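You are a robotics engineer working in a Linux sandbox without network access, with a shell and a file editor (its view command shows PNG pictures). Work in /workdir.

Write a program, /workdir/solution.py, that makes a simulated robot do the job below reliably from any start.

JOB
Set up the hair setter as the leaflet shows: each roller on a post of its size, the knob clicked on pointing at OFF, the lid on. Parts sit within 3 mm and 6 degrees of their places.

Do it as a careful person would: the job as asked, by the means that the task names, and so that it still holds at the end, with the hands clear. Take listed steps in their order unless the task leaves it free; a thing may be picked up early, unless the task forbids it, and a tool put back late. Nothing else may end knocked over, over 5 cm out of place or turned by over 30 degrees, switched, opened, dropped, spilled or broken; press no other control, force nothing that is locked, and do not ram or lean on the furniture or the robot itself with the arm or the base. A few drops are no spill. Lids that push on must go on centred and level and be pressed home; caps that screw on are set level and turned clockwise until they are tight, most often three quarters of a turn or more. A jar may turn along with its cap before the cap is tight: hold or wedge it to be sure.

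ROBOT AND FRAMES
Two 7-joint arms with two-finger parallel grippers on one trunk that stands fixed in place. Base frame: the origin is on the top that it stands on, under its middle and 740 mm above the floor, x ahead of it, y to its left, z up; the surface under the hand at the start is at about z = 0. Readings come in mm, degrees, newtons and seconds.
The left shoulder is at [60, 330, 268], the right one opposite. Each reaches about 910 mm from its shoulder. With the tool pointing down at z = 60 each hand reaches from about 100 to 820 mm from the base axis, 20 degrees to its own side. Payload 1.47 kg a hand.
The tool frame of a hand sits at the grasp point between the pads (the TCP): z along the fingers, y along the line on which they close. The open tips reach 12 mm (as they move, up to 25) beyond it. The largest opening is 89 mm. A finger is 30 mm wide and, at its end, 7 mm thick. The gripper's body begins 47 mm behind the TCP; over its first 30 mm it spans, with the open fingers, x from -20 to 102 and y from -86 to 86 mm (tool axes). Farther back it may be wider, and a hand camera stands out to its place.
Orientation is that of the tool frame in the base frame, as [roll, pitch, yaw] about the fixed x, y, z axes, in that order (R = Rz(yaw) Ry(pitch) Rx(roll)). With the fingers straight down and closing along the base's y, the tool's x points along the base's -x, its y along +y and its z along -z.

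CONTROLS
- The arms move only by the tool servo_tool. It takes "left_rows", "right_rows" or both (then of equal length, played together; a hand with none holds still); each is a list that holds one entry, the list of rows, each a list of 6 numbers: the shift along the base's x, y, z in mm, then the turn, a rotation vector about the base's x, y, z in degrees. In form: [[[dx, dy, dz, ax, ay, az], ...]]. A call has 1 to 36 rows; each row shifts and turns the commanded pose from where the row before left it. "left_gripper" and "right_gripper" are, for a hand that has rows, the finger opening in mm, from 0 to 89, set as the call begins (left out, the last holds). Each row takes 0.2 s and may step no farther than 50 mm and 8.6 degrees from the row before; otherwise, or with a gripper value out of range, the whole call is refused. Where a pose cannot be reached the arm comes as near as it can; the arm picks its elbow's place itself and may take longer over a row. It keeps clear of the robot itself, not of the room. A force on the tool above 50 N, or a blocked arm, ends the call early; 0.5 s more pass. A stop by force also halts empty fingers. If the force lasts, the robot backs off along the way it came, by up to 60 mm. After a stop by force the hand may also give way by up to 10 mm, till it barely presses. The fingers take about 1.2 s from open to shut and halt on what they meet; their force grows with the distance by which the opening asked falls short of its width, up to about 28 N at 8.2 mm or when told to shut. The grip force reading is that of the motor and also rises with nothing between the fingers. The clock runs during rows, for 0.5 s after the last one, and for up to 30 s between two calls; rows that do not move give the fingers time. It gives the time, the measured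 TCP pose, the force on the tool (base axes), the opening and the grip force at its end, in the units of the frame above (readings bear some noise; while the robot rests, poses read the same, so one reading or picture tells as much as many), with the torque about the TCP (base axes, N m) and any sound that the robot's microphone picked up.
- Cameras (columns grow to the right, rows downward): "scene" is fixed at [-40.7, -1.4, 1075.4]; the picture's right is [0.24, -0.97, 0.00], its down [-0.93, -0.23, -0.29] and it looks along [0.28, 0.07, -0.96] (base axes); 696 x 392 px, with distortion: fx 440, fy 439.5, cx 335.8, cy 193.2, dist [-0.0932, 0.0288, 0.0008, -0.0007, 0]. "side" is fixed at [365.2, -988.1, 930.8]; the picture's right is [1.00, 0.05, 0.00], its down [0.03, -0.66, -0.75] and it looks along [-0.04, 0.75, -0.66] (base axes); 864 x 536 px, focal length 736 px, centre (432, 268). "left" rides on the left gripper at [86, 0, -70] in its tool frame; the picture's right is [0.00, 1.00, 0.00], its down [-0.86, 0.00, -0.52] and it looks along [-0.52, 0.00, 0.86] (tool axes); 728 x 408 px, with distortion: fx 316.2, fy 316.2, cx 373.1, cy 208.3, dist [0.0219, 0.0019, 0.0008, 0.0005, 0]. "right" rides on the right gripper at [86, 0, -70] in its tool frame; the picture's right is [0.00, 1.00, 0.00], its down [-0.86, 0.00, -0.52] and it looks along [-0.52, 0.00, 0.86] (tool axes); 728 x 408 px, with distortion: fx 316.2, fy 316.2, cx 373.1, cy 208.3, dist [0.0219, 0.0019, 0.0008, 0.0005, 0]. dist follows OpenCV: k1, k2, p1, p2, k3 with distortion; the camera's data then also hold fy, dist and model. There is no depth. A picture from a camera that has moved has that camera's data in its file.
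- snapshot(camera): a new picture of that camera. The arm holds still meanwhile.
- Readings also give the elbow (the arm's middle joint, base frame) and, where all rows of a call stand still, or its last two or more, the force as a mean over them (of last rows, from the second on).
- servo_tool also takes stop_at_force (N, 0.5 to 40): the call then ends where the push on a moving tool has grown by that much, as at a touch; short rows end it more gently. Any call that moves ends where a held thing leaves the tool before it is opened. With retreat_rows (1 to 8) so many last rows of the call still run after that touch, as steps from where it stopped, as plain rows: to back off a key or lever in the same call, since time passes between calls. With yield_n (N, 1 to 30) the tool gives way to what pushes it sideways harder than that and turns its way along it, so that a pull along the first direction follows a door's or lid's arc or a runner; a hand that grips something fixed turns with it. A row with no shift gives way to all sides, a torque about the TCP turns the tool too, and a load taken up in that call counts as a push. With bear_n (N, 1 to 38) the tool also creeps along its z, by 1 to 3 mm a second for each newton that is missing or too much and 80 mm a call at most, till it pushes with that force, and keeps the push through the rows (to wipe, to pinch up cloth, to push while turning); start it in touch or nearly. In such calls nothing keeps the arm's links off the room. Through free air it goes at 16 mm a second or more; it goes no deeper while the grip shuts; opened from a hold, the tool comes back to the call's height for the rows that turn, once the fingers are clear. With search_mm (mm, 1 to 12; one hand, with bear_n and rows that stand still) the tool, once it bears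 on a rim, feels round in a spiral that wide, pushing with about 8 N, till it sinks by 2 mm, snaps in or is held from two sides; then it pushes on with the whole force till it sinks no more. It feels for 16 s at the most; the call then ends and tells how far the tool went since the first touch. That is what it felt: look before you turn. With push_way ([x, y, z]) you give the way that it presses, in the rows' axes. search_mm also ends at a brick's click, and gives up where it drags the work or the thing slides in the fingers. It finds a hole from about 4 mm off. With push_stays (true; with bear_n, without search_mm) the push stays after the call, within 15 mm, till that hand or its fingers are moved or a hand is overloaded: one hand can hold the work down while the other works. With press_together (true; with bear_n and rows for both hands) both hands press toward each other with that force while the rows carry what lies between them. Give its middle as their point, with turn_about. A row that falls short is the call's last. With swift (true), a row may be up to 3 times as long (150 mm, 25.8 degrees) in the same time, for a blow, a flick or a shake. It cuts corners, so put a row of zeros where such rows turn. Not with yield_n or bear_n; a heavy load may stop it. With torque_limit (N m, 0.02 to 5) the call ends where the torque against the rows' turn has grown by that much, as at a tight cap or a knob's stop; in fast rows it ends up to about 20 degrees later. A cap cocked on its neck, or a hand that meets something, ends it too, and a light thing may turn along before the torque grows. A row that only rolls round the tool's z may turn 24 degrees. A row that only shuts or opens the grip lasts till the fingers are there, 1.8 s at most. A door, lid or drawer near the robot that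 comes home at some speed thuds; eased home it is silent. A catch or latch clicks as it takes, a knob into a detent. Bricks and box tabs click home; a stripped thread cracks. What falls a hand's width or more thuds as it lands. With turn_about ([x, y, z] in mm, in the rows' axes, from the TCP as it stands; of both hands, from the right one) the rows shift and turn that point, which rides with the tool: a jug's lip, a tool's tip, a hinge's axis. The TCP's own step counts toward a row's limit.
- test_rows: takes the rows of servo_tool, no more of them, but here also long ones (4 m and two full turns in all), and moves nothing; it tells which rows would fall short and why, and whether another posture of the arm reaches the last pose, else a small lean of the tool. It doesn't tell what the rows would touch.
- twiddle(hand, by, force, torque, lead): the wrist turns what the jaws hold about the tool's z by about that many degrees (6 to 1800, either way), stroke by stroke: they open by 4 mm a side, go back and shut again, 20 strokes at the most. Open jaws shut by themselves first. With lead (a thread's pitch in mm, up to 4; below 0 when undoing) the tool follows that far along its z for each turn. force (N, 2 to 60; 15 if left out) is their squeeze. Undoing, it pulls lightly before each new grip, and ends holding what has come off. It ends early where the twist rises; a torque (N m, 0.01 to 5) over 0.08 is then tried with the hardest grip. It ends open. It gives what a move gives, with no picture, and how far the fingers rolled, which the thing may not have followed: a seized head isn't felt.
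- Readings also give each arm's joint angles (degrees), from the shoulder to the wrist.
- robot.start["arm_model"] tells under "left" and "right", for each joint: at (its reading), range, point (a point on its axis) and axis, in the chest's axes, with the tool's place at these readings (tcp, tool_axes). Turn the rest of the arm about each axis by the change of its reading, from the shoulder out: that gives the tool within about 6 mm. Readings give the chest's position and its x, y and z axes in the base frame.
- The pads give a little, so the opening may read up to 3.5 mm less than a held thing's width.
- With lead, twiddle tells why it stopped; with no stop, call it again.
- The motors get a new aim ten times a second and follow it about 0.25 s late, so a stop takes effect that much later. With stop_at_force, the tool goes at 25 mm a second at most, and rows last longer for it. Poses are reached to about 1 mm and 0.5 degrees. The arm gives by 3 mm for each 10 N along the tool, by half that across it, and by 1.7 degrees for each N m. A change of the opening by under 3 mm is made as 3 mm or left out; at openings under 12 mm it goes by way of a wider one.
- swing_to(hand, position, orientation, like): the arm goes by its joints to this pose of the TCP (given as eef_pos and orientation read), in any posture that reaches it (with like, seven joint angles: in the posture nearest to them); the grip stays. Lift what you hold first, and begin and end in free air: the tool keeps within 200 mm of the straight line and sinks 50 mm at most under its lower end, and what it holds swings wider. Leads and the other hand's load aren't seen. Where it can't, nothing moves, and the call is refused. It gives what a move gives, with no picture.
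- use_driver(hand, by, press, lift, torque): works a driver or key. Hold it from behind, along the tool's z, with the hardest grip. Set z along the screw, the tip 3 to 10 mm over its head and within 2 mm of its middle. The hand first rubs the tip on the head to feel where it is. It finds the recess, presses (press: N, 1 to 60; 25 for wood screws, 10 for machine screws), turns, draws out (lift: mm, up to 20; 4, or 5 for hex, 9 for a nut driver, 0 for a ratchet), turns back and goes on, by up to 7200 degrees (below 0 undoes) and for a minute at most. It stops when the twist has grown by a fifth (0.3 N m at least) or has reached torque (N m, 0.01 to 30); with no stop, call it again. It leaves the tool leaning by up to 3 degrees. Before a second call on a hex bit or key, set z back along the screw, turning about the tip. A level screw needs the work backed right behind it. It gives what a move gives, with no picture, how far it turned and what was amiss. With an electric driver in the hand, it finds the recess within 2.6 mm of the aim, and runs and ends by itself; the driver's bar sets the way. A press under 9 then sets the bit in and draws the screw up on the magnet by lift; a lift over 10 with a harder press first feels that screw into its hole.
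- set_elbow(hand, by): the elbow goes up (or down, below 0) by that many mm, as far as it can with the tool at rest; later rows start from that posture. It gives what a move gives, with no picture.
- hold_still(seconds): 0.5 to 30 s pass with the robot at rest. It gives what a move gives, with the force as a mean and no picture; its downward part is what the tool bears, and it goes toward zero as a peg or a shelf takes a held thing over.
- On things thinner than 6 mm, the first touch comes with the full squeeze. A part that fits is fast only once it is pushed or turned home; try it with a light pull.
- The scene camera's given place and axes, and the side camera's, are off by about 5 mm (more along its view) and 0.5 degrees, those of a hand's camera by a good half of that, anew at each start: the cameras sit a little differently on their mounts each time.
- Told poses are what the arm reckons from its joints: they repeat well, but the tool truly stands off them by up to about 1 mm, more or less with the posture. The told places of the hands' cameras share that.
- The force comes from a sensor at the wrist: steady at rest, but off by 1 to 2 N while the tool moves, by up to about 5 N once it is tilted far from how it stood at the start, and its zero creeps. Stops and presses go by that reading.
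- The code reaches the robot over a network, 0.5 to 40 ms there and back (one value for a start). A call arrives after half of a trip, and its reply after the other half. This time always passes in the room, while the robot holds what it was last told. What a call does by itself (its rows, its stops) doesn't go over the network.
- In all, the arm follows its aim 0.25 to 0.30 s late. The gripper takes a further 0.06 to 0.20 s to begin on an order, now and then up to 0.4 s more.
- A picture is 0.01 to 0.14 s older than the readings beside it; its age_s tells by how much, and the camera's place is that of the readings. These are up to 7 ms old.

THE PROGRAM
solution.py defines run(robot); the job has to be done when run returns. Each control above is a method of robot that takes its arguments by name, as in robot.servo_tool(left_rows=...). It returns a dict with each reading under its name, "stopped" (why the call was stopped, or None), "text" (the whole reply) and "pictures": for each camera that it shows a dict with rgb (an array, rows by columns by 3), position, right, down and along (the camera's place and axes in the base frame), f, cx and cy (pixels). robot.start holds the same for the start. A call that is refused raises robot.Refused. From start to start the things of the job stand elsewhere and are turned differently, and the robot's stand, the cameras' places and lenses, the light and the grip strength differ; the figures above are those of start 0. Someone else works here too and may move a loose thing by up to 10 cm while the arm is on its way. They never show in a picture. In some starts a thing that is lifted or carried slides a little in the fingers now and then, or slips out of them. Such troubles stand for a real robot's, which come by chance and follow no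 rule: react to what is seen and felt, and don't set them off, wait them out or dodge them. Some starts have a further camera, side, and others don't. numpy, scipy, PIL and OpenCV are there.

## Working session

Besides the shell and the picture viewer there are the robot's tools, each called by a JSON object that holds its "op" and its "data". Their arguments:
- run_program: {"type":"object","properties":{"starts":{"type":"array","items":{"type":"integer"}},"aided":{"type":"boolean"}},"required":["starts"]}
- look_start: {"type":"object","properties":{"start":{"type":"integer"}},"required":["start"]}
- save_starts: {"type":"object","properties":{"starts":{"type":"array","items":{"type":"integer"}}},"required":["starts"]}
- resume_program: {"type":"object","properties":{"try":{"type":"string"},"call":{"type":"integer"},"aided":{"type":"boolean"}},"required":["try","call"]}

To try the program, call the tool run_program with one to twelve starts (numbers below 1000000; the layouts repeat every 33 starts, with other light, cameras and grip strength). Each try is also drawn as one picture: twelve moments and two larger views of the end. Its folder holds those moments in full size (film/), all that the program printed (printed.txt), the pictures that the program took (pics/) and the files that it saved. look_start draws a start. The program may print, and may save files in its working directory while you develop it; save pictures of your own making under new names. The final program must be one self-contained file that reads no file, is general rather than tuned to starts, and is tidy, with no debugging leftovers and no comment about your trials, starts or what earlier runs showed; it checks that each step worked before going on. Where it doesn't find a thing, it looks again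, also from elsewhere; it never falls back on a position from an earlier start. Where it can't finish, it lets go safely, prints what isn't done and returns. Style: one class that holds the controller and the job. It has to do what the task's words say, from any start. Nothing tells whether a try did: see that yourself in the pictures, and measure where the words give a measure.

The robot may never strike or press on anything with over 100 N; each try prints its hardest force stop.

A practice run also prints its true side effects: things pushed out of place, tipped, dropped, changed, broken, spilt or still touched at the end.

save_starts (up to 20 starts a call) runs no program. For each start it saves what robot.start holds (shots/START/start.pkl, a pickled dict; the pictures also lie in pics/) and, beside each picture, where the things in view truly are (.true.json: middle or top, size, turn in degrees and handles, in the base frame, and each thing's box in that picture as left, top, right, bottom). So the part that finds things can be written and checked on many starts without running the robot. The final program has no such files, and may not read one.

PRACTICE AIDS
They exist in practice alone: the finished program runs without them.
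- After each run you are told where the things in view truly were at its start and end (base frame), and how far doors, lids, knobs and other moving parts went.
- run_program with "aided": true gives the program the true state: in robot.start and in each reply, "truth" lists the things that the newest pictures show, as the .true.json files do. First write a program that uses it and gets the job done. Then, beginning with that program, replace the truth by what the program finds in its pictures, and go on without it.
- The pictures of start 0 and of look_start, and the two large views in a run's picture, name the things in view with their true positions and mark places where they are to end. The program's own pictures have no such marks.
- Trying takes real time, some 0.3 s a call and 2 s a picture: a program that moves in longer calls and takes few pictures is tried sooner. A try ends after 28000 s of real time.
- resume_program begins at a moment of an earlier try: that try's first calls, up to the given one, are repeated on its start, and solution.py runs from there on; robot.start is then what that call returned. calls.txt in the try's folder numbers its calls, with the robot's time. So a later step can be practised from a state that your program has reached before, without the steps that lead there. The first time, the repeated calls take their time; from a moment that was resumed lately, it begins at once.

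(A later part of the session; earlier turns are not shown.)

```bash
cd /workdir && sed -n 1480,1760p solution.py
```

```text
    def has_gone(self, views, thing):
        """Whether the views show that a roller or the holder is no longer where it was."""
        covered = any(other.kind == 'lid' and other.pose[2, 3] > 20 for other in self.things)
        share = colour_share(views, thing.kind, thing.pose, self.screens(thing) + TRUNK)
        return PARTS[thing.kind].colour != 'brown' and not covered and share is not None and share < .1

    def locate_setter(self, views):
        guesses = [find_setter(views, self.table)] + ([] if self.setter is None else [self.setter])
        return any(self.fit_setter(view, guess) for guess in guesses
                   for view in sorted(views, key=lambda view: length((view.pose - guess)[:3, 3])))

    def fit_setter(self, view, guess):
        """Corrects the setter's pose, and those of the things on it. Tells whether it stands near the guess."""
        def screens(pose):
            placed = [Record(kind=thing.kind, pose=pose @ places(thing.kind)[thing.place])
                      for thing in self.things if thing.place is not None and thing.kind != 'lid']
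            return setter_solids(pose)[1:] + [body for thing in placed for body in thing_solids(thing)]
        guess = make_pose(guess[:3, 3] * [1, 1, 0], rot('z', yaw_of(guess)))
        guess = search_level([view], guess, setter_shape, screens(guess), 9, 3)
        fit = fit_shape([view], guess, setter_shape, screens(guess), (2, 2, 1, .3, .3, 1))
        if not is_sound(fit) or fit.doubt[:2].max() > 1:
            return False
        self.setter = fit.pose
        for thing in self.things:
            if thing.place is not None:
                thing.pose = self.home(thing.kind, thing.place)
        return True

    def inspect(self, hand, thing):
        """Corrects the poses of a loose thing and its neighbours."""
        view = self.look(hand)
        fit = fit_either_way([view], thing.kind, thing.pose, self.screens(thing) + TRUNK)
        if not is_sound(fit):
            raise RuntimeError(f'a {NAMES[thing.kind]} is not where it was')
        thing.pose = fit.pose
        for other in [other for other in self.neighbours(thing, 230) if other.place is None]:
            fit = fit_thing([view], other.kind, other.pose, self.screens(other) + TRUNK)
            if is_sound(fit, .75) and fit.doubt[:2].max() < .5:
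                other.pose = fit.pose
            elif self.has_gone([view], other) and not self.shunned:
                raise RuntimeError(f'a {NAMES[other.kind]} is not where it was')

    def align(self, hand):
        """Corrects the poses of the setter and of the load in the fingers."""
        view = self.look(hand)
        fit = fit_held(view, self.load.kind, self.load.held)
        if is_sound(fit):
            self.load.held = np.linalg.inv(view.tool) @ fit.pose
        if not self.fit_setter(view, self.setter):
            raise RuntimeError('the setter is not where it was')

    def confirm(self, hand, thing):
        """Checks that a thing sits at its place. If not, it counts as loose again."""
        view = self.look(hand)
        if not self.fit_setter(view, self.setter):
            raise RuntimeError('the setter is not where it was')
        fit = fit_thing([view], thing.kind, thing.pose, self.screens(thing)[1:], (2, 2, 3, 1, 1, 4))
        off = step_between(thing.pose, fit.pose)
        limits = {'lid': (2.5, 3, 1.6, 3), 'knob': (2.5, 4, 4, 3.5)}.get(thing.kind, (3.5, 6, 4, 181))
        if is_sound(fit) and all(length(part) < limit for part, limit in zip(np.split(off, (2, 3, 5)), limits)):
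            return True
        thing.pose, thing.place = fit.pose if is_sound(fit) else thing.pose, None
        return False

    # ------------------------------------------------------------ taking and putting

    def detours(self, things):
        """Plans that leave one of the things better placed: upright, or lying where it can be stood up, or free."""
        in_the_way = [other for thing in things for other in self.neighbours(thing, 110)
                      if other.place is None or other.kind != 'knob' and self.has_fallen(thing)]
        for thing in things + in_the_way:
            spaces, upright, lean = self.spaces(thing), self.resting_poses(thing, 0), lean_of(thing.pose)

            def standing_up(stage):
                return plan_transfer(spaces, stage, end_grips(stage), upright, 1)
            if lean < 115:
                yield standing_up(thing)
            grip_sets = [*end_grips(thing)] * (lean >= 115) + [*side_grips(thing)] * (30 < lean < 150)
            lying = self.resting_poses(thing, 90)
            while plan := plan_transfer(spaces, thing, grip_sets, lying, 1):
                if standing_up(Record(kind=thing.kind, pose=plan.target)):
                    yield plan
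                lying = [pose for pose in lying if pose is not plan.target]

    def choose(self, kind):
        """Plans which thing to take, and how. Also tells whether it goes straight home."""
        plan = next(filter(None, self.detours([thing for thing in self.things if self.has_fallen(thing)])), None)
        if plan:
            return plan, False
        loose = [thing for thing in self.things if thing.kind == kind and thing.place is None]
        if not loose:
            raise RuntimeError(f'a {NAMES[kind]} is not to be seen')
        standing = [thing for thing in loose if not self.has_fallen(thing)]
        plan = cheapest(plan_transfer(self.spaces(thing), thing, end_grips(thing), self.targets(kind),
                                      PARTS[kind].period) for thing in standing)
        if plan:
            return plan, True
        plan = next(filter(None, self.detours(standing)), None)
        if plan:
            return plan, False
        raise RuntimeError(f'there is no way to bring a {NAMES[kind]} home')

    def fetch(self, kind):
        """Takes the thing that is next, and lifts it."""
        for _ in range(4):
            plan, direct = self.choose(kind)
            thing, way, hand, wide = plan.thing, plan.way, plan.way.hand, plan.opening
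            planned, path = thing.pose, way.path
            self.hover(way, wide)
            self.inspect(hand, thing)
            if (length(step_between(planned, thing.pose)[3:]) < 10
                    and self.adopt(axis_change(planned, thing.pose) @ path, wide, thing)):
                break
        else:
            raise RuntimeError(f'the fingers have no room round a {NAMES[thing.kind]}')
        self.move(hand, way.path[[TOP, CORNER, NEAR]], rest=1)
        self.inspect(hand, thing)
        if thing.pose[:3, 2] @ planned[:3, 2] < .9:
            raise RuntimeError(f'a {NAMES[thing.kind]} lies the other way round')
        way.path = axis_change(planned, thing.pose) @ path
        self.move(hand, way.path[[NEAR, GOAL]], stop_at_force=4)
        if length((self.tool(hand) - way.path[GOAL])[:3, 3]) > 3:
            raise RuntimeError('the fingers have met something')
        self.set_fingers(hand, plan.width - 10)
        if not self.grips(hand, plan.width):
            self.set_fingers(hand, wide)
            raise RuntimeError(f'the fingers have missed the {NAMES[thing.kind]}')
        into_tool = np.linalg.inv(self.tool(hand))
        centred = shifted(into_tool @ thing.pose, [0, -(into_tool @ way.path[GOAL])[1, 3], 0])
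        self.load = Record(hand=hand, kind=thing.kind, width=plan.width, held=centred, pose=thing.pose,
                           detour=[] if direct else [plan.target])
        self.things = [other for other in self.things if other is not thing]
        self.back_off()

    def let_go(self, pose, place=None):
        """Opens the fingers round the load, which has this pose, and goes up."""
        load, self.load = self.load, None
        self.things.append(Record(kind=load.kind, pose=pose, place=place))
        self.set_fingers(load.hand, load.width + TIGHT_PLAY)
        self.back_off()

    def deliver(self):
        """Brings the load home. Tells whether it sits there."""
        hand, kind = self.load.hand, self.load.kind
        part = PARTS[kind]
        near = part.entry - part.seat + 20
        self.clicked &= kind != 'knob'
        for attempt in range(4):
            plan = plan_put(self.space(hand), self.load, self.targets(kind), part.period)
            if not plan:
                break
            place = self.open_places(kind)[plan.index]

            def goal():
                return self.home(kind, place) @ plan.turn @ np.linalg.inv(self.load.held)
            self.hover(plan.way)
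            self.align(hand)
            if not self.adopt(way_out(goal(), plan.way.path[TOP, 2, 3], False), self.load.width + TIGHT_PLAY):
                continue
            self.move(hand, [plan.way.path[TOP], shifted(goal(), UP * near)], rest=1)
            self.align(hand)
            seated = self.seat(hand, goal(), near, feel=attempt > 0)
            plan.way.path = way_out(self.tool(hand), plan.way.path[TOP, 2, 3], False)
            if seated:
                self.let_go(self.home(kind, place), place)
                return self.confirm(hand, self.things[-1])
            self.back_off()
        self.set_down()
        return False

    def seat(self, hand, goal, near, feel):
        """Lowers the load into its place: till it touches, then yielding, then feeling round. Tells if it is in."""
        part = PARTS[self.load.kind]
        half_way = (part.entry - part.seat) / 2

        def short():
            return self.tool(hand)[2, 3] - goal[2, 3]
        self.move(hand, [shifted(goal, UP * (near - 6)), shifted(goal, UP * -4)], stop_at_force=5)
        if short() > 1.5:
            self.move(hand, [shifted(self.tool(hand), UP * (-4 - short()))], stop_at_force=9, yield_n=2)
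        if short() > half_way and feel:
            self.move(hand, [], rest=5, bear_n=10, search_mm=5, push_way=[0, 0, -1])
        return short() < half_way

    def set_down(self):
        """Puts the load on a free part of the table, or else back where it was."""
        load = self.load
        for targets in (load.detour, self.resting_poses(load, 0), [load.pose]):
            plan = plan_put(self.space(load.hand), load, targets, 1)
            if plan:
                self.hover(plan.way)
                if not self.adopt(plan.way.path, load.width + TIGHT_PLAY):
                    continue
                self.move(load.hand, [plan.way.path[NEAR]])
                self.move(load.hand, [shifted(plan.way.path[GOAL], UP * -5)], stop_at_force=3)
                self.let_go(unrolled(targets[plan.index] @ plan.turn))
                return
        raise RuntimeError(f'there is no room to set the {NAMES[load.kind]} down')

    def click_knob(self):
        """Presses the knob home with the shut fingers, once it is seen to point at OFF. Tells whether it clicked."""
        knob = next(thing for thing in self.things if thing.kind == 'knob')
        plan = plan_press(self.spaces(knob), knob.pose)
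        if not plan:
            raise RuntimeError('no hand reaches the knob')
        way, hand, local_path = plan.way, plan.way.hand, np.linalg.inv(knob.pose) @ plan.way.path
        self.hover(way, PEEP_OPENING)
        self.move(hand, [way.path[NEAR]], rest=1)
        if self.confirm(hand, knob):
            way.path = knob.pose @ local_path
            self.set_fingers(hand, 0)
            self.move(hand, [way.path[NEAR - 1], shifted(way.path[GOAL], UP * -4)], stop_at_force=4)
            for force in (22, 38):
                if not self.clicked:
                    self.move(hand, [], rest=12, bear_n=force, yield_n=3, push_way=[0, 0, -1])
            if not self.clicked:
                self.move(hand, [shifted(self.tool(hand), UP * -3)], rest=4, stop_at_force=10)
        self.back_off()
        return self.clicked

    # ------------------------------------------------------------ the leaflet

    def steps_left(self):
        return [kind for kind in ORDER if self.open_places(kind) or kind == 'knob' and not self.clicked]

    def step(self):
        """Does what comes next. Tells whether that brought the job on."""
        if not self.load:
            kind = self.steps_left()[0]
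            if not self.open_places(kind):
                return self.click_knob()
            self.fetch(kind)
        if self.load.detour:
            self.set_down()
            return False
        return self.deliver()

    def work(self):
        for hand in HANDS:
            self.move(hand, [shifted(self.tool(hand), UP * (420 - self.tool(hand)[2, 3]))])
        surveyed, setbacks = False, 0
        for _ in range(80):
            if not self.steps_left() or setbacks > 15:
                break
            setbacks += 1
            try:
                if not surveyed:
                    self.back_off()
                    self.way = None
                    self.survey()
                    surveyed = not self.load
                if self.step():
                    setbacks, self.shunned = 0, []
            except (RuntimeError, self.robot.Refused) as trouble:
                print(f'Looking again: {trouble}.')
                surveyed = False
                self.shunned += [self.way] if self.way else []
        self.finish()

    def finish(self):
        """Leaves the hands empty and clear, and tells what isn't done."""
        try:
            self.back_off()
            if self.load:
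                self.set_down()
            for hand in HANDS:
                self.park(hand)
        except (RuntimeError, self.robot.Refused) as trouble:
            print(f'The hands are not clear: {trouble}.')
        for kind in self.steps_left():
            count = len(self.open_places(kind))
            print('Not done:', f'{count} x {NAMES[kind]} not in place.' if count else 'the knob has not clicked.')


def run(robot):
    HairSetterJob(robot).work()
```

{"op": "run_program", "data": {"starts": [202,207,232,204,210,220,201,212,214,218,226,230]}}

```text
start 202: the program ran to its end; ended at 457 s after 339 calls; force stops 0; side effects: none; picture: runs/023_start202/film.png
truly, at the start (base frame, mm): hair setter base middle [243.0, 6.0, 46.0], turned 170.0 degrees; large roller middle [444.0, 311.0, 31.0], turned -157.0 degrees; large roller middle [472.0, 396.0, 31.0], turned -83.0 degrees; large roller middle [349.0, 182.0, 31.0], turned -54.0 degrees; large roller middle [241.0, 418.0, 31.0], turned 56.0 degrees; medium roller middle [113.0, 258.0, 31.0], turned 39.0 degrees; medium roller middle [336.0, 248.0, 31.0], turned -47.0 degrees; medium roller middle [249.0, 284.0, 31.0], turned -63.0 degrees; medium roller middle [341.0, 488.0, 31.0], turned 111.0 degrees; small roller middle [197.0, 176.0, 31.0], turned 11.0 degrees; small roller middle [411.0, 218.0, 31.0], turned 147.0 degrees; small roller middle [314.0, 319.0, 31.0], turned -96.0 degrees; small roller middle [452.0, 120.0, 31.0], turned -20.0 degrees; clip holder middle [181.0, -151.0, 21.0], turned -86.0 degrees; setter lid middle [382.0, -406.0, 48.0], turned -132.0 degrees; heat knob middle [272.0, -239.0, 9.0], turned -89.0 degrees
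truly, at the end (base frame, mm): hair setter base middle [243.0, 6.0, 46.0], turned 170.0 degrees; large roller middle [339.0, -56.0, 73.0], turned 103.0 degrees; large roller middle [249.0, -40.0, 73.0], turned 162.0 degrees; large roller middle [293.0, -48.0, 73.0], turned -66.0 degrees; large roller middle [204.0, -32.0, 73.0], turned 16.0 degrees; medium roller middle [211.0, 15.0, 73.0], turned 1.0 degrees; medium roller middle [347.0, -8.0, 73.0], turned -58.0 degrees; medium roller middle [302.0, -1.0, 73.0], turned -43.0 degrees; medium roller middle [257.0, 7.0, 73.0], turned -4.0 degrees; small roller middle [309.0, 41.0, 73.0], turned 1.0 degrees; small roller middle [264.0, 48.0, 73.0], turned 88.0 degrees; small roller middle [219.0, 56.0, 73.0], turned -169.0 degrees; small roller middle [355.0, 32.0, 73.0], turned -46.0 degrees; clip holder middle [135.0, -16.0, 63.0], turned 172.0 degrees; setter lid middle [279.0, 1.0, 90.0], turned -10.0 degrees; heat knob middle [148.0, 63.0, 52.0], turned 171.0 degrees

start 207: the program ran to its end; ended at 474 s after 337 calls; force stops 0; side effects: none; picture: runs/023_start207/film.png
truly, at the start (base frame, mm): hair setter base middle [287.0, 177.0, 46.0], turned -178.0 degrees; large roller middle [384.0, 579.0, 31.0], turned 33.0 degrees; large roller middle [543.0, 625.0, 31.0], turned -120.0 degrees; large roller middle [105.0, 493.0, 31.0], turned -76.0 degrees; large roller middle [67.0, 602.0, 31.0], turned -100.0 degrees; medium roller middle [212.0, 649.0, 31.0], turned -171.0 degrees; medium roller middle [208.0, 343.0, 31.0], turned 75.0 degrees; medium roller middle [251.0, 594.0, 31.0], turned 42.0 degrees; medium roller middle [236.0, 702.0, 31.0], turned -99.0 degrees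; small roller middle [171.0, 463.0, 31.0], turned -166.0 degrees; small roller middle [436.0, 596.0, 31.0], turned 44.0 degrees; small roller middle [311.0, 405.0, 31.0], turned 63.0 degrees; small roller middle [308.0, 479.0, 31.0], turned -69.0 degrees; clip holder middle [97.0, 9.0, 21.0], turned -154.0 degrees; setter lid middle [349.0, -91.0, 48.0], turned -66.0 degrees; heat knob middle [47.0, 125.0, 9.0], turned 16.0 degrees
truly, at the end (base frame, mm): hair setter base middle [287.0, 177.0, 46.0], turned -178.0 degrees; large roller middle [348.0, 135.0, 73.0], turned -86.0 degrees; large roller middle [393.0, 136.0, 73.0], turned -146.0 degrees; large roller middle [255.0, 132.0, 73.0], turned -137.0 degrees; large roller middle [302.0, 133.0, 73.0], turned 171.0 degrees; medium roller middle [345.0, 182.0, 73.0], turned 160.0 degrees; medium roller middle [253.0, 179.0, 73.0], turned 16.0 degrees; medium roller middle [392.0, 183.0, 73.0], turned -76.0 degrees; medium roller middle [300.0, 181.0, 73.0], turned 99.0 degrees; small roller middle [252.0, 221.0, 73.0], turned 76.0 degrees; small roller middle [391.0, 225.0, 73.0], turned -44.0 degrees; small roller middle [299.0, 222.0, 73.0], turned 20.0 degrees; small roller middle [344.0, 223.0, 73.0], turned -128.0 degrees; clip holder middle [185.0, 133.0, 63.0], turned 180.0 degrees; setter lid middle [322.0, 178.0, 90.0], turned 1.0 degrees; heat knob middle [183.0, 214.0, 52.0], turned 179.0 degrees

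start 232: the program ran to its end; ended at 513 s after 369 calls; force stops 0; side effects: none; picture: runs/023_start232/film.png
truly, at the start (base frame, mm): hair setter base middle [227.0, -30.0, 46.0], turned 171.0 degrees; large roller middle [376.0, 127.0, 31.0], turned -52.0 degrees; large roller middle [439.0, 314.0, 31.0], turned 140.0 degrees; large roller middle [211.0, 239.0, 31.0], turned -107.0 degrees; large roller middle [232.0, 418.0, 31.0], turned -175.0 degrees; medium roller middle [77.0, 238.0, 31.0], turned 16.0 degrees; medium roller middle [255.0, 119.0, 31.0], turned -20.0 degrees; medium roller middle [271.0, 359.0, 31.0], turned 62.0 degrees; medium roller middle [289.0, 522.0, 31.0], turned -16.0 degrees; small roller middle [216.0, 179.0, 31.0], turned 31.0 degrees; small roller middle [369.0, 289.0, 31.0], turned -95.0 degrees; small roller middle [284.0, 274.0, 31.0], turned -76.0 degrees; small roller middle [430.0, 167.0, 31.0], turned 27.0 degrees; clip holder middle [233.0, -250.0, 21.0], turned 42.0 degrees; setter lid middle [426.0, -388.0, 48.0], turned 10.0 degrees; heat knob middle [276.0, -406.0, 9.0], turned -165.0 degrees
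truly, at the end (base frame, mm): hair setter base middle [227.0, -30.0, 46.0], turned 171.0 degrees; large roller middle [278.0, -84.0, 73.0], turned -61.0 degrees; large roller middle [233.0, -76.0, 73.0], turned 100.0 degrees; large roller middle [324.0, -90.0, 73.0], turned -146.0 degrees; large roller middle [187.0, -68.0, 73.0], turned 135.0 degrees; medium roller middle [240.0, -30.0, 73.0], turned -8.0 degrees; medium roller middle [332.0, -44.0, 73.0], turned -59.0 degrees; medium roller middle [286.0, -36.0, 73.0], turned -37.0 degrees; medium roller middle [195.0, -22.0, 73.0], turned -58.0 degrees; small roller middle [201.0, 20.0, 73.0], turned 21.0 degrees; small roller middle [338.0, -3.0, 73.0], turned -134.0 degrees; small roller middle [248.0, 13.0, 73.0], turned -100.0 degrees; small roller middle [293.0, 5.0, 73.0], turned -12.0 degrees; clip holder middle [120.0, -53.0, 63.0], turned 173.0 degrees; setter lid middle [264.0, -35.0, 90.0], turned -9.0 degrees; heat knob middle [132.0, 26.0, 52.0], turned 170.0 degrees
Looking again: a large roller is not where it was.

start 204: the program ran to its end; ended at 515 s after 356 calls; force stops 0; side effects: none; picture: runs/023_start204/film.png
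truly, at the start (base frame, mm): hair setter base middle [290.0, -69.0, 46.0], turned -97.0 degrees; large roller middle [412.0, 252.0, 31.0], turned -22.0 degrees; large roller middle [361.0, 386.0, 31.0], turned -90.0 degrees; large roller middle [158.0, 178.0, 31.0], turned -78.0 degrees; large roller middle [154.0, 437.0, 31.0], turned 177.0 degrees; medium roller middle [24.0, 189.0, 31.0], turned -116.0 degrees; medium roller middle [291.0, 125.0, 31.0], turned -2.0 degrees; medium roller middle [122.0, 236.0, 31.0], turned 55.0 degrees; medium roller middle [269.0, 309.0, 31.0], turned 49.0 degrees; small roller middle [79.0, 14.0, 31.0], turned -80.0 degrees; small roller middle [223.0, 238.0, 31.0], turned 154.0 degrees; small roller middle [287.0, 194.0, 31.0], turned -89.0 degrees; small roller middle [269.0, 240.0, 31.0], turned 78.0 degrees; clip holder middle [92.0, -129.0, 21.0], turned 147.0 degrees; setter lid middle [402.0, -447.0, 48.0], turned -102.0 degrees; heat knob middle [192.0, -403.0, 9.0], turned 86.0 degrees
truly, at the end (base frame, mm): hair setter base middle [290.0, -69.0, 46.0], turned -97.0 degrees; large roller middle [330.0, -107.0, 73.0], turned -28.0 degrees; large roller middle [341.0, -15.0, 73.0], turned -141.0 degrees; large roller middle [347.0, 31.0, 73.0], turned -100.0 degrees; large roller middle [336.0, -61.0, 73.0], turned 50.0 degrees; medium roller middle [283.0, -101.0, 73.0], turned -139.0 degrees; medium roller middle [299.0, 35.0, 73.0], turned -10.0 degrees; medium roller middle [294.0, -10.0, 73.0], turned 108.0 degrees; medium roller middle [289.0, -56.0, 73.0], turned 57.0 degrees; small roller middle [242.0, -96.0, 73.0], turned -86.0 degrees; small roller middle [252.0, -5.0, 73.0], turned 132.0 degrees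; small roller middle [258.0, 40.0, 73.0], turned -96.0 degrees; small roller middle [247.0, -50.0, 73.0], turned 101.0 degrees; clip holder middle [318.0, -176.0, 63.0], turned -96.0 degrees; setter lid middle [294.0, -32.0, 90.0], turned -97.0 degrees; heat knob middle [238.0, -166.0, 52.0], turned -96.0 degrees
Looking again: a large roller is not where it was.

start 210: the program ran to its end; ended at 627 s after 447 calls; force stops 0; side effects: none; picture: runs/023_start210/film.png
truly, at the start (base frame, mm): hair setter base middle [233.0, -90.0, 46.0], turned 165.0 degrees; large roller middle [402.0, 247.0, 31.0], turned -164.0 degrees; large roller middle [291.0, 308.0, 31.0], turned 106.0 degrees; large roller middle [209.0, 254.0, 31.0], turned -99.0 degrees; large roller middle [96.0, 239.0, 31.0], turned -81.0 degrees; medium roller middle [113.0, 187.0, 31.0], turned -155.0 degrees; medium roller middle [365.0, 150.0, 31.0], turned 3.0 degrees; medium roller middle [412.0, 174.0, 31.0], turned 103.0 degrees; medium roller middle [212.0, 332.0, 31.0], turned -66.0 degrees; small roller middle [91.0, 91.0, 31.0], turned 35.0 degrees; small roller middle [435.0, 298.0, 31.0], turned -110.0 degrees; small roller middle [324.0, 217.0, 31.0], turned 170.0 degrees; small roller middle [264.0, 204.0, 31.0], turned -34.0 degrees; clip holder middle [294.0, -342.0, 21.0], turned 124.0 degrees; setter lid middle [429.0, -364.0, 48.0], turned -92.0 degrees; heat knob middle [224.0, -305.0, 9.0], turned -173.0 degrees
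truly, at the end (base frame, mm): hair setter base middle [233.0, -90.0, 46.0], turned 165.0 degrees; large roller middle [323.0, -160.0, 73.0], turned 166.0 degrees; large roller middle [234.0, -136.0, 73.0], turned -73.0 degrees; large roller middle [279.0, -148.0, 73.0], turned -144.0 degrees; large roller middle [191.0, -124.0, 73.0], turned 159.0 degrees; medium roller middle [203.0, -79.0, 73.0], turned -66.0 degrees; medium roller middle [247.0, -91.0, 73.0], turned -27.0 degrees; medium roller middle [335.0, -115.0, 73.0], turned 59.0 degrees; medium roller middle [291.0, -103.0, 73.0], turned 78.0 degrees; small roller middle [257.0, -50.0, 73.0], turned 18.0 degrees; small roller middle [346.0, -73.0, 73.0], turned -124.0 degrees; small roller middle [302.0, -62.0, 73.0], turned 155.0 degrees; small roller middle [213.0, -38.0, 73.0], turned -47.0 degrees; clip holder middle [123.0, -103.0, 63.0], turned 165.0 degrees; setter lid middle [268.0, -99.0, 90.0], turned -15.0 degrees; heat knob middle [144.0, -25.0, 52.0], turned 166.0 degrees
Looking again: the large roller has left the fingers.
Looking again: a large roller is not where it was.

start 220: the program ran to its end; ended at 574 s after 385 calls; force stops 0; side effects: none; picture: runs/023_start220/film.png
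truly, at the start (base frame, mm): hair setter base middle [310.0, -81.0, 46.0], turned -14.0 degrees; large roller middle [435.0, 124.0, 31.0], turned -76.0 degrees; large roller middle [300.0, 270.0, 31.0], turned 100.0 degrees; large roller middle [90.0, 52.0, 31.0], turned 60.0 degrees; large roller middle [235.0, 307.0, 31.0], turned -47.0 degrees; medium roller middle [113.0, 139.0, 31.0], turned -77.0 degrees; medium roller middle [450.0, 68.0, 31.0], turned -104.0 degrees; medium roller middle [237.0, 248.0, 31.0], turned 89.0 degrees; medium roller middle [242.0, 391.0, 31.0], turned -156.0 degrees; small roller middle [87.0, -8.0, 31.0], turned 101.0 degrees; small roller middle [359.0, 182.0, 31.0], turned -49.0 degrees; small roller middle [269.0, 111.0, 31.0], turned -79.0 degrees; small roller middle [396.0, 66.0, 31.0], turned -70.0 degrees; clip holder middle [323.0, -280.0, 21.0], turned -143.0 degrees; setter lid middle [434.0, -467.0, 48.0], turned -50.0 degrees; heat knob middle [257.0, -446.0, 9.0], turned 165.0 degrees
truly, at the end (base frame, mm): hair setter base middle [310.0, -81.0, 46.0], turned -14.0 degrees; large roller middle [263.0, -25.0, 73.0], turned -119.0 degrees; large roller middle [308.0, -36.0, 73.0], turned 87.0 degrees; large roller middle [219.0, -13.0, 73.0], turned 16.0 degrees; large roller middle [353.0, -46.0, 73.0], turned -136.0 degrees; medium roller middle [297.0, -81.0, 73.0], turned -121.0 degrees; medium roller middle [341.0, -93.0, 73.0], turned -75.0 degrees; medium roller middle [252.0, -70.0, 73.0], turned 29.0 degrees; medium roller middle [207.0, -59.0, 73.0], turned -125.0 degrees; small roller middle [197.0, -99.0, 73.0], turned 27.0 degrees; small roller middle [242.0, -111.0, 73.0], turned -33.0 degrees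; small roller middle [330.0, -133.0, 73.0], turned -78.0 degrees; small roller middle [286.0, -122.0, 73.0], turned -69.0 degrees; clip holder middle [419.0, -67.0, 63.0], turned -14.0 degrees; setter lid middle [274.0, -72.0, 90.0], turned -14.0 degrees; heat knob middle [400.0, -145.0, 52.0], turned -16.0 degrees
Looking again: a small roller is not where it was.
Looking again: a small roller is not where it was.

start 201: the program ran to its end; ended at 1516 s after 914 calls; force stops 0; side effects: none; picture: runs/023_start201/film.png
truly, at the start (base frame, mm): hair setter base middle [288.0, 63.0, 46.0], turned -87.0 degrees; large roller middle [438.0, 258.0, 31.0], turned 137.0 degrees; large roller middle [423.0, 502.0, 31.0], turned 51.0 degrees; large roller middle [216.0, 306.0, 31.0], turned -118.0 degrees; large roller middle [127.0, 433.0, 31.0], turned -53.0 degrees; medium roller middle [122.0, 249.0, 31.0], turned 101.0 degrees; medium roller middle [342.0, 253.0, 31.0], turned -53.0 degrees; medium roller middle [382.0, 371.0, 31.0], turned 102.0 degrees; medium roller middle [247.0, 364.0, 31.0], turned -81.0 degrees; small roller middle [241.0, 242.0, 31.0], turned -114.0 degrees; small roller middle [401.0, 326.0, 31.0], turned 122.0 degrees; small roller middle [308.0, 315.0, 31.0], turned 1.0 degrees; small roller middle [469.0, 125.0, 31.0], turned -49.0 degrees; clip holder middle [213.0, -176.0, 21.0], turned 68.0 degrees; setter lid middle [438.0, -196.0, 48.0], turned -82.0 degrees; heat knob middle [348.0, -388.0, 9.0], turned 126.0 degrees
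truly, at the end (base frame, mm): hair setter base middle [288.0, 63.0, 46.0], turned -87.0 degrees; large roller middle [327.0, 170.0, 73.0], turned 140.0 degrees; large roller middle [334.0, 32.0, 73.0], turned -52.0 degrees; large roller middle [330.0, 124.0, 73.0], turned -157.0 degrees; large roller middle [332.0, 78.0, 73.0], turned 175.0 degrees; medium roller middle [282.0, 121.0, 73.0], turned 44.0 degrees; medium roller middle [280.0, 167.0, 73.0], turned -82.0 degrees; medium roller middle [285.0, 75.0, 73.0], turned 13.0 degrees; medium roller middle [287.0, 29.0, 73.0], turned -108.0 degrees; small roller middle [238.0, 165.0, 73.0], turned -140.0 degrees; small roller middle [240.0, 119.0, 73.0], turned 97.0 degrees; small roller middle [245.0, 27.0, 73.0], turned -48.0 degrees; small roller middle [243.0, 73.0, 73.0], turned -107.0 degrees; clip holder middle [334.0, -38.0, 63.0], turned -86.0 degrees; setter lid middle [287.0, 98.0, 90.0], turned -87.0 degrees; heat knob middle [254.0, -42.0, 52.0], turned -86.0 degrees
Looking again: a lid is not where it was.
Looking again: a lid is not where it was.
Looking again: a small roller is not to be seen.
Looking again: a small roller is not to be seen.
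Looking again: a small roller is not to be seen.
Looking again: a small roller is not to be seen.
Looking again: a small roller is not to be seen.
Looking again: a small roller is not to be seen.
Looking again: a small roller is not to be seen.
Looking again: a small roller is not to be seen.
Looking again: a small roller is not to be seen.
Looking again: a small roller is not to be seen.
Looking again: a small roller is not to be seen.
Looking again: a small roller is not to be seen.
Looking again: a small roller is not to be seen.
Not done: 4 x small roller not in place.
Not done: 1 x lid not in place.

start 212: the program ran to its end; ended at 454 s after 338 calls; force stops 0; side effects: none; picture: runs/023_start212/film.png
truly, at the start (base frame, mm): hair setter base middle [300.0, -178.0, 46.0], turned -85.0 degrees; large roller middle [407.0, 162.0, 31.0], turned 104.0 degrees; large roller middle [368.0, 251.0, 31.0], turned -174.0 degrees; large roller middle [102.0, -33.0, 31.0], turned -6.0 degrees; large roller middle [113.0, 219.0, 31.0], turned -118.0 degrees; medium roller middle [219.0, 134.0, 31.0], turned 3.0 degrees; medium roller middle [223.0, 84.0, 31.0], turned -96.0 degrees; medium roller middle [229.0, 242.0, 31.0], turned -53.0 degrees; medium roller middle [414.0, 327.0, 31.0], turned 0.0 degrees; small roller middle [307.0, 74.0, 31.0], turned 146.0 degrees; small roller middle [416.0, 250.0, 31.0], turned 72.0 degrees; small roller middle [291.0, 189.0, 31.0], turned -165.0 degrees; small roller middle [378.0, 54.0, 31.0], turned -40.0 degrees; clip holder middle [472.0, -71.0, 21.0], turned 153.0 degrees; setter lid middle [531.0, -517.0, 48.0], turned 156.0 degrees; heat knob middle [218.0, -405.0, 9.0], turned -19.0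 degrees
truly, at the end (base frame, mm): hair setter base middle [300.0, -178.0, 46.0], turned -85.0 degrees; large roller middle [334.0, -70.0, 73.0], turned 94.0 degrees; large roller middle [339.0, -116.0, 73.0], turned 131.0 degrees; large roller middle [343.0, -162.0, 73.0], turned -46.0 degrees; large roller middle [347.0, -207.0, 73.0], turned -173.0 degrees; medium roller middle [296.0, -165.0, 73.0], turned -67.0 degrees; medium roller middle [287.0, -74.0, 73.0], turned -135.0 degrees; medium roller middle [292.0, -119.0, 73.0], turned -139.0 degrees; medium roller middle [300.0, -211.0, 73.0], turned -12.0 degrees; small roller middle [250.0, -123.0, 73.0], turned 150.0 degrees; small roller middle [258.0, -215.0, 73.0], turned -31.0 degrees; small roller middle [254.0, -169.0, 73.0], turned 116.0 degrees; small roller middle [246.0, -78.0, 73.0], turned -50.0 degrees; clip holder middle [350.0, -277.0, 63.0], turned -85.0 degrees; setter lid middle [298.0, -142.0, 90.0], turned -85.0 degrees; heat knob middle [269.0, -284.0, 52.0], turned -86.0 degrees

start 214: the program ran to its end; ended at 472 s after 334 calls; force stops 0; side effects: none; picture: runs/023_start214/film.png
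truly, at the start (base frame, mm): hair setter base middle [258.0, -14.0, 46.0], turned -1.0 degrees; large roller middle [399.0, 305.0, 31.0], turned 172.0 degrees; large roller middle [398.0, 369.0, 31.0], turned -90.0 degrees; large roller middle [229.0, 191.0, 31.0], turned -131.0 degrees; large roller middle [168.0, 405.0, 31.0], turned -68.0 degrees; medium roller middle [213.0, 247.0, 31.0], turned -53.0 degrees; medium roller middle [309.0, 154.0, 31.0], turned -83.0 degrees; medium roller middle [239.0, 307.0, 31.0], turned -124.0 degrees; medium roller middle [243.0, 409.0, 31.0], turned 34.0 degrees; small roller middle [143.0, 187.0, 31.0], turned 116.0 degrees; small roller middle [342.0, 317.0, 31.0], turned -19.0 degrees; small roller middle [337.0, 268.0, 31.0], turned 86.0 degrees; small roller middle [287.0, 222.0, 31.0], turned 6.0 degrees; clip holder middle [359.0, -236.0, 21.0], turned -117.0 degrees; setter lid middle [530.0, -410.0, 48.0], turned -121.0 degrees; heat knob middle [199.0, -346.0, 9.0], turned 161.0 degrees
truly, at the end (base frame, mm): hair setter base middle [258.0, -14.0, 46.0], turned -1.0 degrees; large roller middle [246.0, 30.0, 73.0], turned 82.0 degrees; large roller middle [199.0, 31.0, 73.0], turned 134.0 degrees; large roller middle [291.0, 29.0, 73.0], turned -146.0 degrees; large roller middle [153.0, 31.0, 73.0], turned -83.0 degrees; medium roller middle [291.0, -17.0, 73.0], turned -24.0 degrees; medium roller middle [199.0, -16.0, 73.0], turned -144.0 degrees; medium roller middle [244.0, -16.0, 73.0], turned -155.0 degrees; medium roller middle [153.0, -16.0, 73.0], turned -100.0 degrees; small roller middle [152.0, -58.0, 73.0], turned 71.0 degrees; small roller middle [199.0, -58.0, 73.0], turned -79.0 degrees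; small roller middle [290.0, -59.0, 73.0], turned 64.0 degrees; small roller middle [244.0, -59.0, 73.0], turned -70.0 degrees; clip holder middle [362.0, 25.0, 63.0], turned -2.0 degrees; setter lid middle [221.0, -12.0, 90.0], turned -1.0 degrees; heat knob middle [360.0, -55.0, 52.0], turned -1.0 degrees

start 218: the program ran to its end; ended at 452 s after 337 calls; force stops 0; side effects: none; picture: runs/023_start218/film.png
truly, at the start (base frame, mm): hair setter base middle [332.0, -38.0, 46.0], turned -84.0 degrees; large roller middle [375.0, 303.0, 31.0], turned 82.0 degrees; large roller middle [219.0, 396.0, 31.0], turned 169.0 degrees; large roller middle [165.0, 160.0, 31.0], turned -70.0 degrees; large roller middle [130.0, 403.0, 31.0], turned 93.0 degrees; medium roller middle [216.0, 239.0, 31.0], turned -176.0 degrees; medium roller middle [278.0, 256.0, 31.0], turned -68.0 degrees; medium roller middle [186.0, 285.0, 31.0], turned 28.0 degrees; medium roller middle [271.0, 341.0, 31.0], turned -27.0 degrees; small roller middle [343.0, 152.0, 31.0], turned -110.0 degrees; small roller middle [469.0, 352.0, 31.0], turned -60.0 degrees; small roller middle [325.0, 296.0, 31.0], turned 87.0 degrees; small roller middle [274.0, 205.0, 31.0], turned -91.0 degrees; clip holder middle [116.0, -111.0, 21.0], turned 88.0 degrees; setter lid middle [421.0, -377.0, 48.0], turned 101.0 degrees; heat knob middle [177.0, -280.0, 9.0], turned -32.0 degrees
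truly, at the end (base frame, mm): hair setter base middle [332.0, -38.0, 46.0], turned -84.0 degrees; large roller middle [365.0, 71.0, 73.0], turned 87.0 degrees; large roller middle [375.0, -20.0, 73.0], turned 175.0 degrees; large roller middle [369.0, 26.0, 73.0], turned -124.0 degrees; large roller middle [379.0, -66.0, 73.0], turned -36.0 degrees; medium roller middle [327.0, -25.0, 73.0], turned 115.0 degrees; medium roller middle [318.0, 67.0, 73.0], turned -107.0 degrees; medium roller middle [332.0, -71.0, 73.0], turned 34.0 degrees; medium roller middle [322.0, 21.0, 73.0], turned -51.0 degrees; small roller middle [286.0, -30.0, 73.0], turned -74.0 degrees; small roller middle [281.0, 15.0, 73.0], turned -69.0 degrees; small roller middle [290.0, -75.0, 73.0], turned 33.0 degrees; small roller middle [276.0, 62.0, 73.0], turned -129.0 degrees; clip holder middle [383.0, -137.0, 63.0], turned -84.0 degrees; setter lid middle [329.0, -1.0, 90.0], turned 96.0 degrees; heat knob middle [303.0, -145.0, 52.0], turned -84.0 degrees

start 226: the program ran to its end; ended at 544 s after 373 calls; force stops 0; side effects: none; picture: runs/023_start226/film.png
truly, at the start (base frame, mm): hair setter base middle [355.0, -111.0, 46.0], turned -6.0 degrees; large roller middle [435.0, 126.0, 31.0], turned -81.0 degrees; large roller middle [236.0, 243.0, 31.0], turned 10.0 degrees; large roller middle [103.0, 19.0, 31.0], turned -133.0 degrees; large roller middle [217.0, 300.0, 31.0], turned 153.0 degrees; medium roller middle [94.0, 125.0, 31.0], turned 77.0 degrees; medium roller middle [305.0, 37.0, 31.0], turned 99.0 degrees; medium roller middle [253.0, 139.0, 31.0], turned -175.0 degrees; medium roller middle [283.0, 314.0, 31.0], turned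 -151.0 degrees; small roller middle [159.0, -3.0, 31.0], turned -8.0 degrees; small roller middle [372.0, 195.0, 31.0], turned -157.0 degrees; small roller middle [308.0, 151.0, 31.0], turned -95.0 degrees; small roller middle [353.0, 70.0, 31.0], turned -85.0 degrees; clip holder middle [115.0, -439.0, 21.0], turned 150.0 degrees; setter lid middle [343.0, -395.0, 48.0], turned 107.0 degrees; heat knob middle [356.0, -582.0, 9.0], turned -127.0 degrees
truly, at the end (base frame, mm): hair setter base middle [355.0, -111.0, 46.0], turned -6.0 degrees; large roller middle [392.0, -70.0, 73.0], turned -54.0 degrees; large roller middle [347.0, -66.0, 73.0], turned -26.0 degrees; large roller middle [255.0, -57.0, 73.0], turned -109.0 degrees; large roller middle [301.0, -62.0, 73.0], turned 162.0 degrees; medium roller middle [342.0, -113.0, 73.0], turned -19.0 degrees; medium roller middle [250.0, -104.0, 73.0], turned 123.0 degrees; medium roller middle [388.0, -117.0, 73.0], turned 179.0 degrees; medium roller middle [296.0, -108.0, 73.0], turned -126.0 degrees; small roller middle [338.0, -155.0, 73.0], turned -88.0 degrees; small roller middle [246.0, -145.0, 73.0], turned -104.0 degrees; small roller middle [384.0, -159.0, 73.0], turned -160.0 degrees; small roller middle [292.0, -151.0, 73.0], turned -134.0 degrees; clip holder middle [462.0, -81.0, 63.0], turned -1.0 degrees; setter lid middle [320.0, -108.0, 90.0], turned 174.0 degrees; heat knob middle [454.0, -161.0, 52.0], turned -6.0 degrees
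Looking again: a large roller is not where it was.
Looking again: the setter is not where it was.

start 230: the program ran to its end; ended at 466 s after 338 calls; force stops 0; side effects: none; picture: runs/023_start230/film.png
truly, at the start (base frame, mm): hair setter base middle [303.0, 67.0, 46.0], turned 85.0 degrees; large roller middle [417.0, 329.0, 31.0], turned -174.0 degrees; large roller middle [487.0, 462.0, 31.0], turned -13.0 degrees; large roller middle [280.0, 335.0, 31.0], turned 116.0 degrees; large roller middle [112.0, 464.0, 31.0], turned -131.0 degrees; medium roller middle [316.0, 455.0, 31.0], turned -53.0 degrees; medium roller middle [215.0, 283.0, 31.0], turned 1.0 degrees; medium roller middle [186.0, 414.0, 31.0], turned 62.0 degrees; medium roller middle [256.0, 554.0, 31.0], turned 89.0 degrees; small roller middle [107.0, 228.0, 31.0], turned 39.0 degrees; small roller middle [473.0, 341.0, 31.0], turned 132.0 degrees; small roller middle [254.0, 248.0, 31.0], turned -179.0 degrees; small roller middle [356.0, 257.0, 31.0], turned -83.0 degrees; clip holder middle [108.0, 73.0, 21.0], turned 8.0 degrees; setter lid middle [458.0, -202.0, 48.0], turned 167.0 degrees; heat knob middle [193.0, -140.0, 9.0], turned -164.0 degrees
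truly, at the end (base frame, mm): hair setter base middle [303.0, 67.0, 46.0], turned 85.0 degrees; large roller middle [262.0, 103.0, 73.0], turned 166.0 degrees; large roller middle [251.0, -34.0, 73.0], turned -48.0 degrees; large roller middle [259.0, 58.0, 73.0], turned 94.0 degrees; large roller middle [254.0, 11.0, 73.0], turned -115.0 degrees; medium roller middle [308.0, 99.0, 73.0], turned -162.0 degrees; medium roller middle [305.0, 54.0, 73.0], turned 27.0 degrees; medium roller middle [301.0, 8.0, 73.0], turned -33.0 degrees; medium roller middle [297.0, -38.0, 73.0], turned -96.0 degrees; small roller middle [343.0, 5.0, 73.0], turned 97.0 degrees; small roller middle [340.0, -41.0, 73.0], turned 79.0 degrees; small roller middle [347.0, 50.0, 73.0], turned 132.0 degrees; small roller middle [350.0, 97.0, 73.0], turned -135.0 degrees; clip holder middle [272.0, 173.0, 63.0], turned 85.0 degrees; setter lid middle [300.0, 32.0, 90.0], turned -95.0 degrees; heat knob middle [351.0, 166.0, 52.0], turned 82.0 degrees
```

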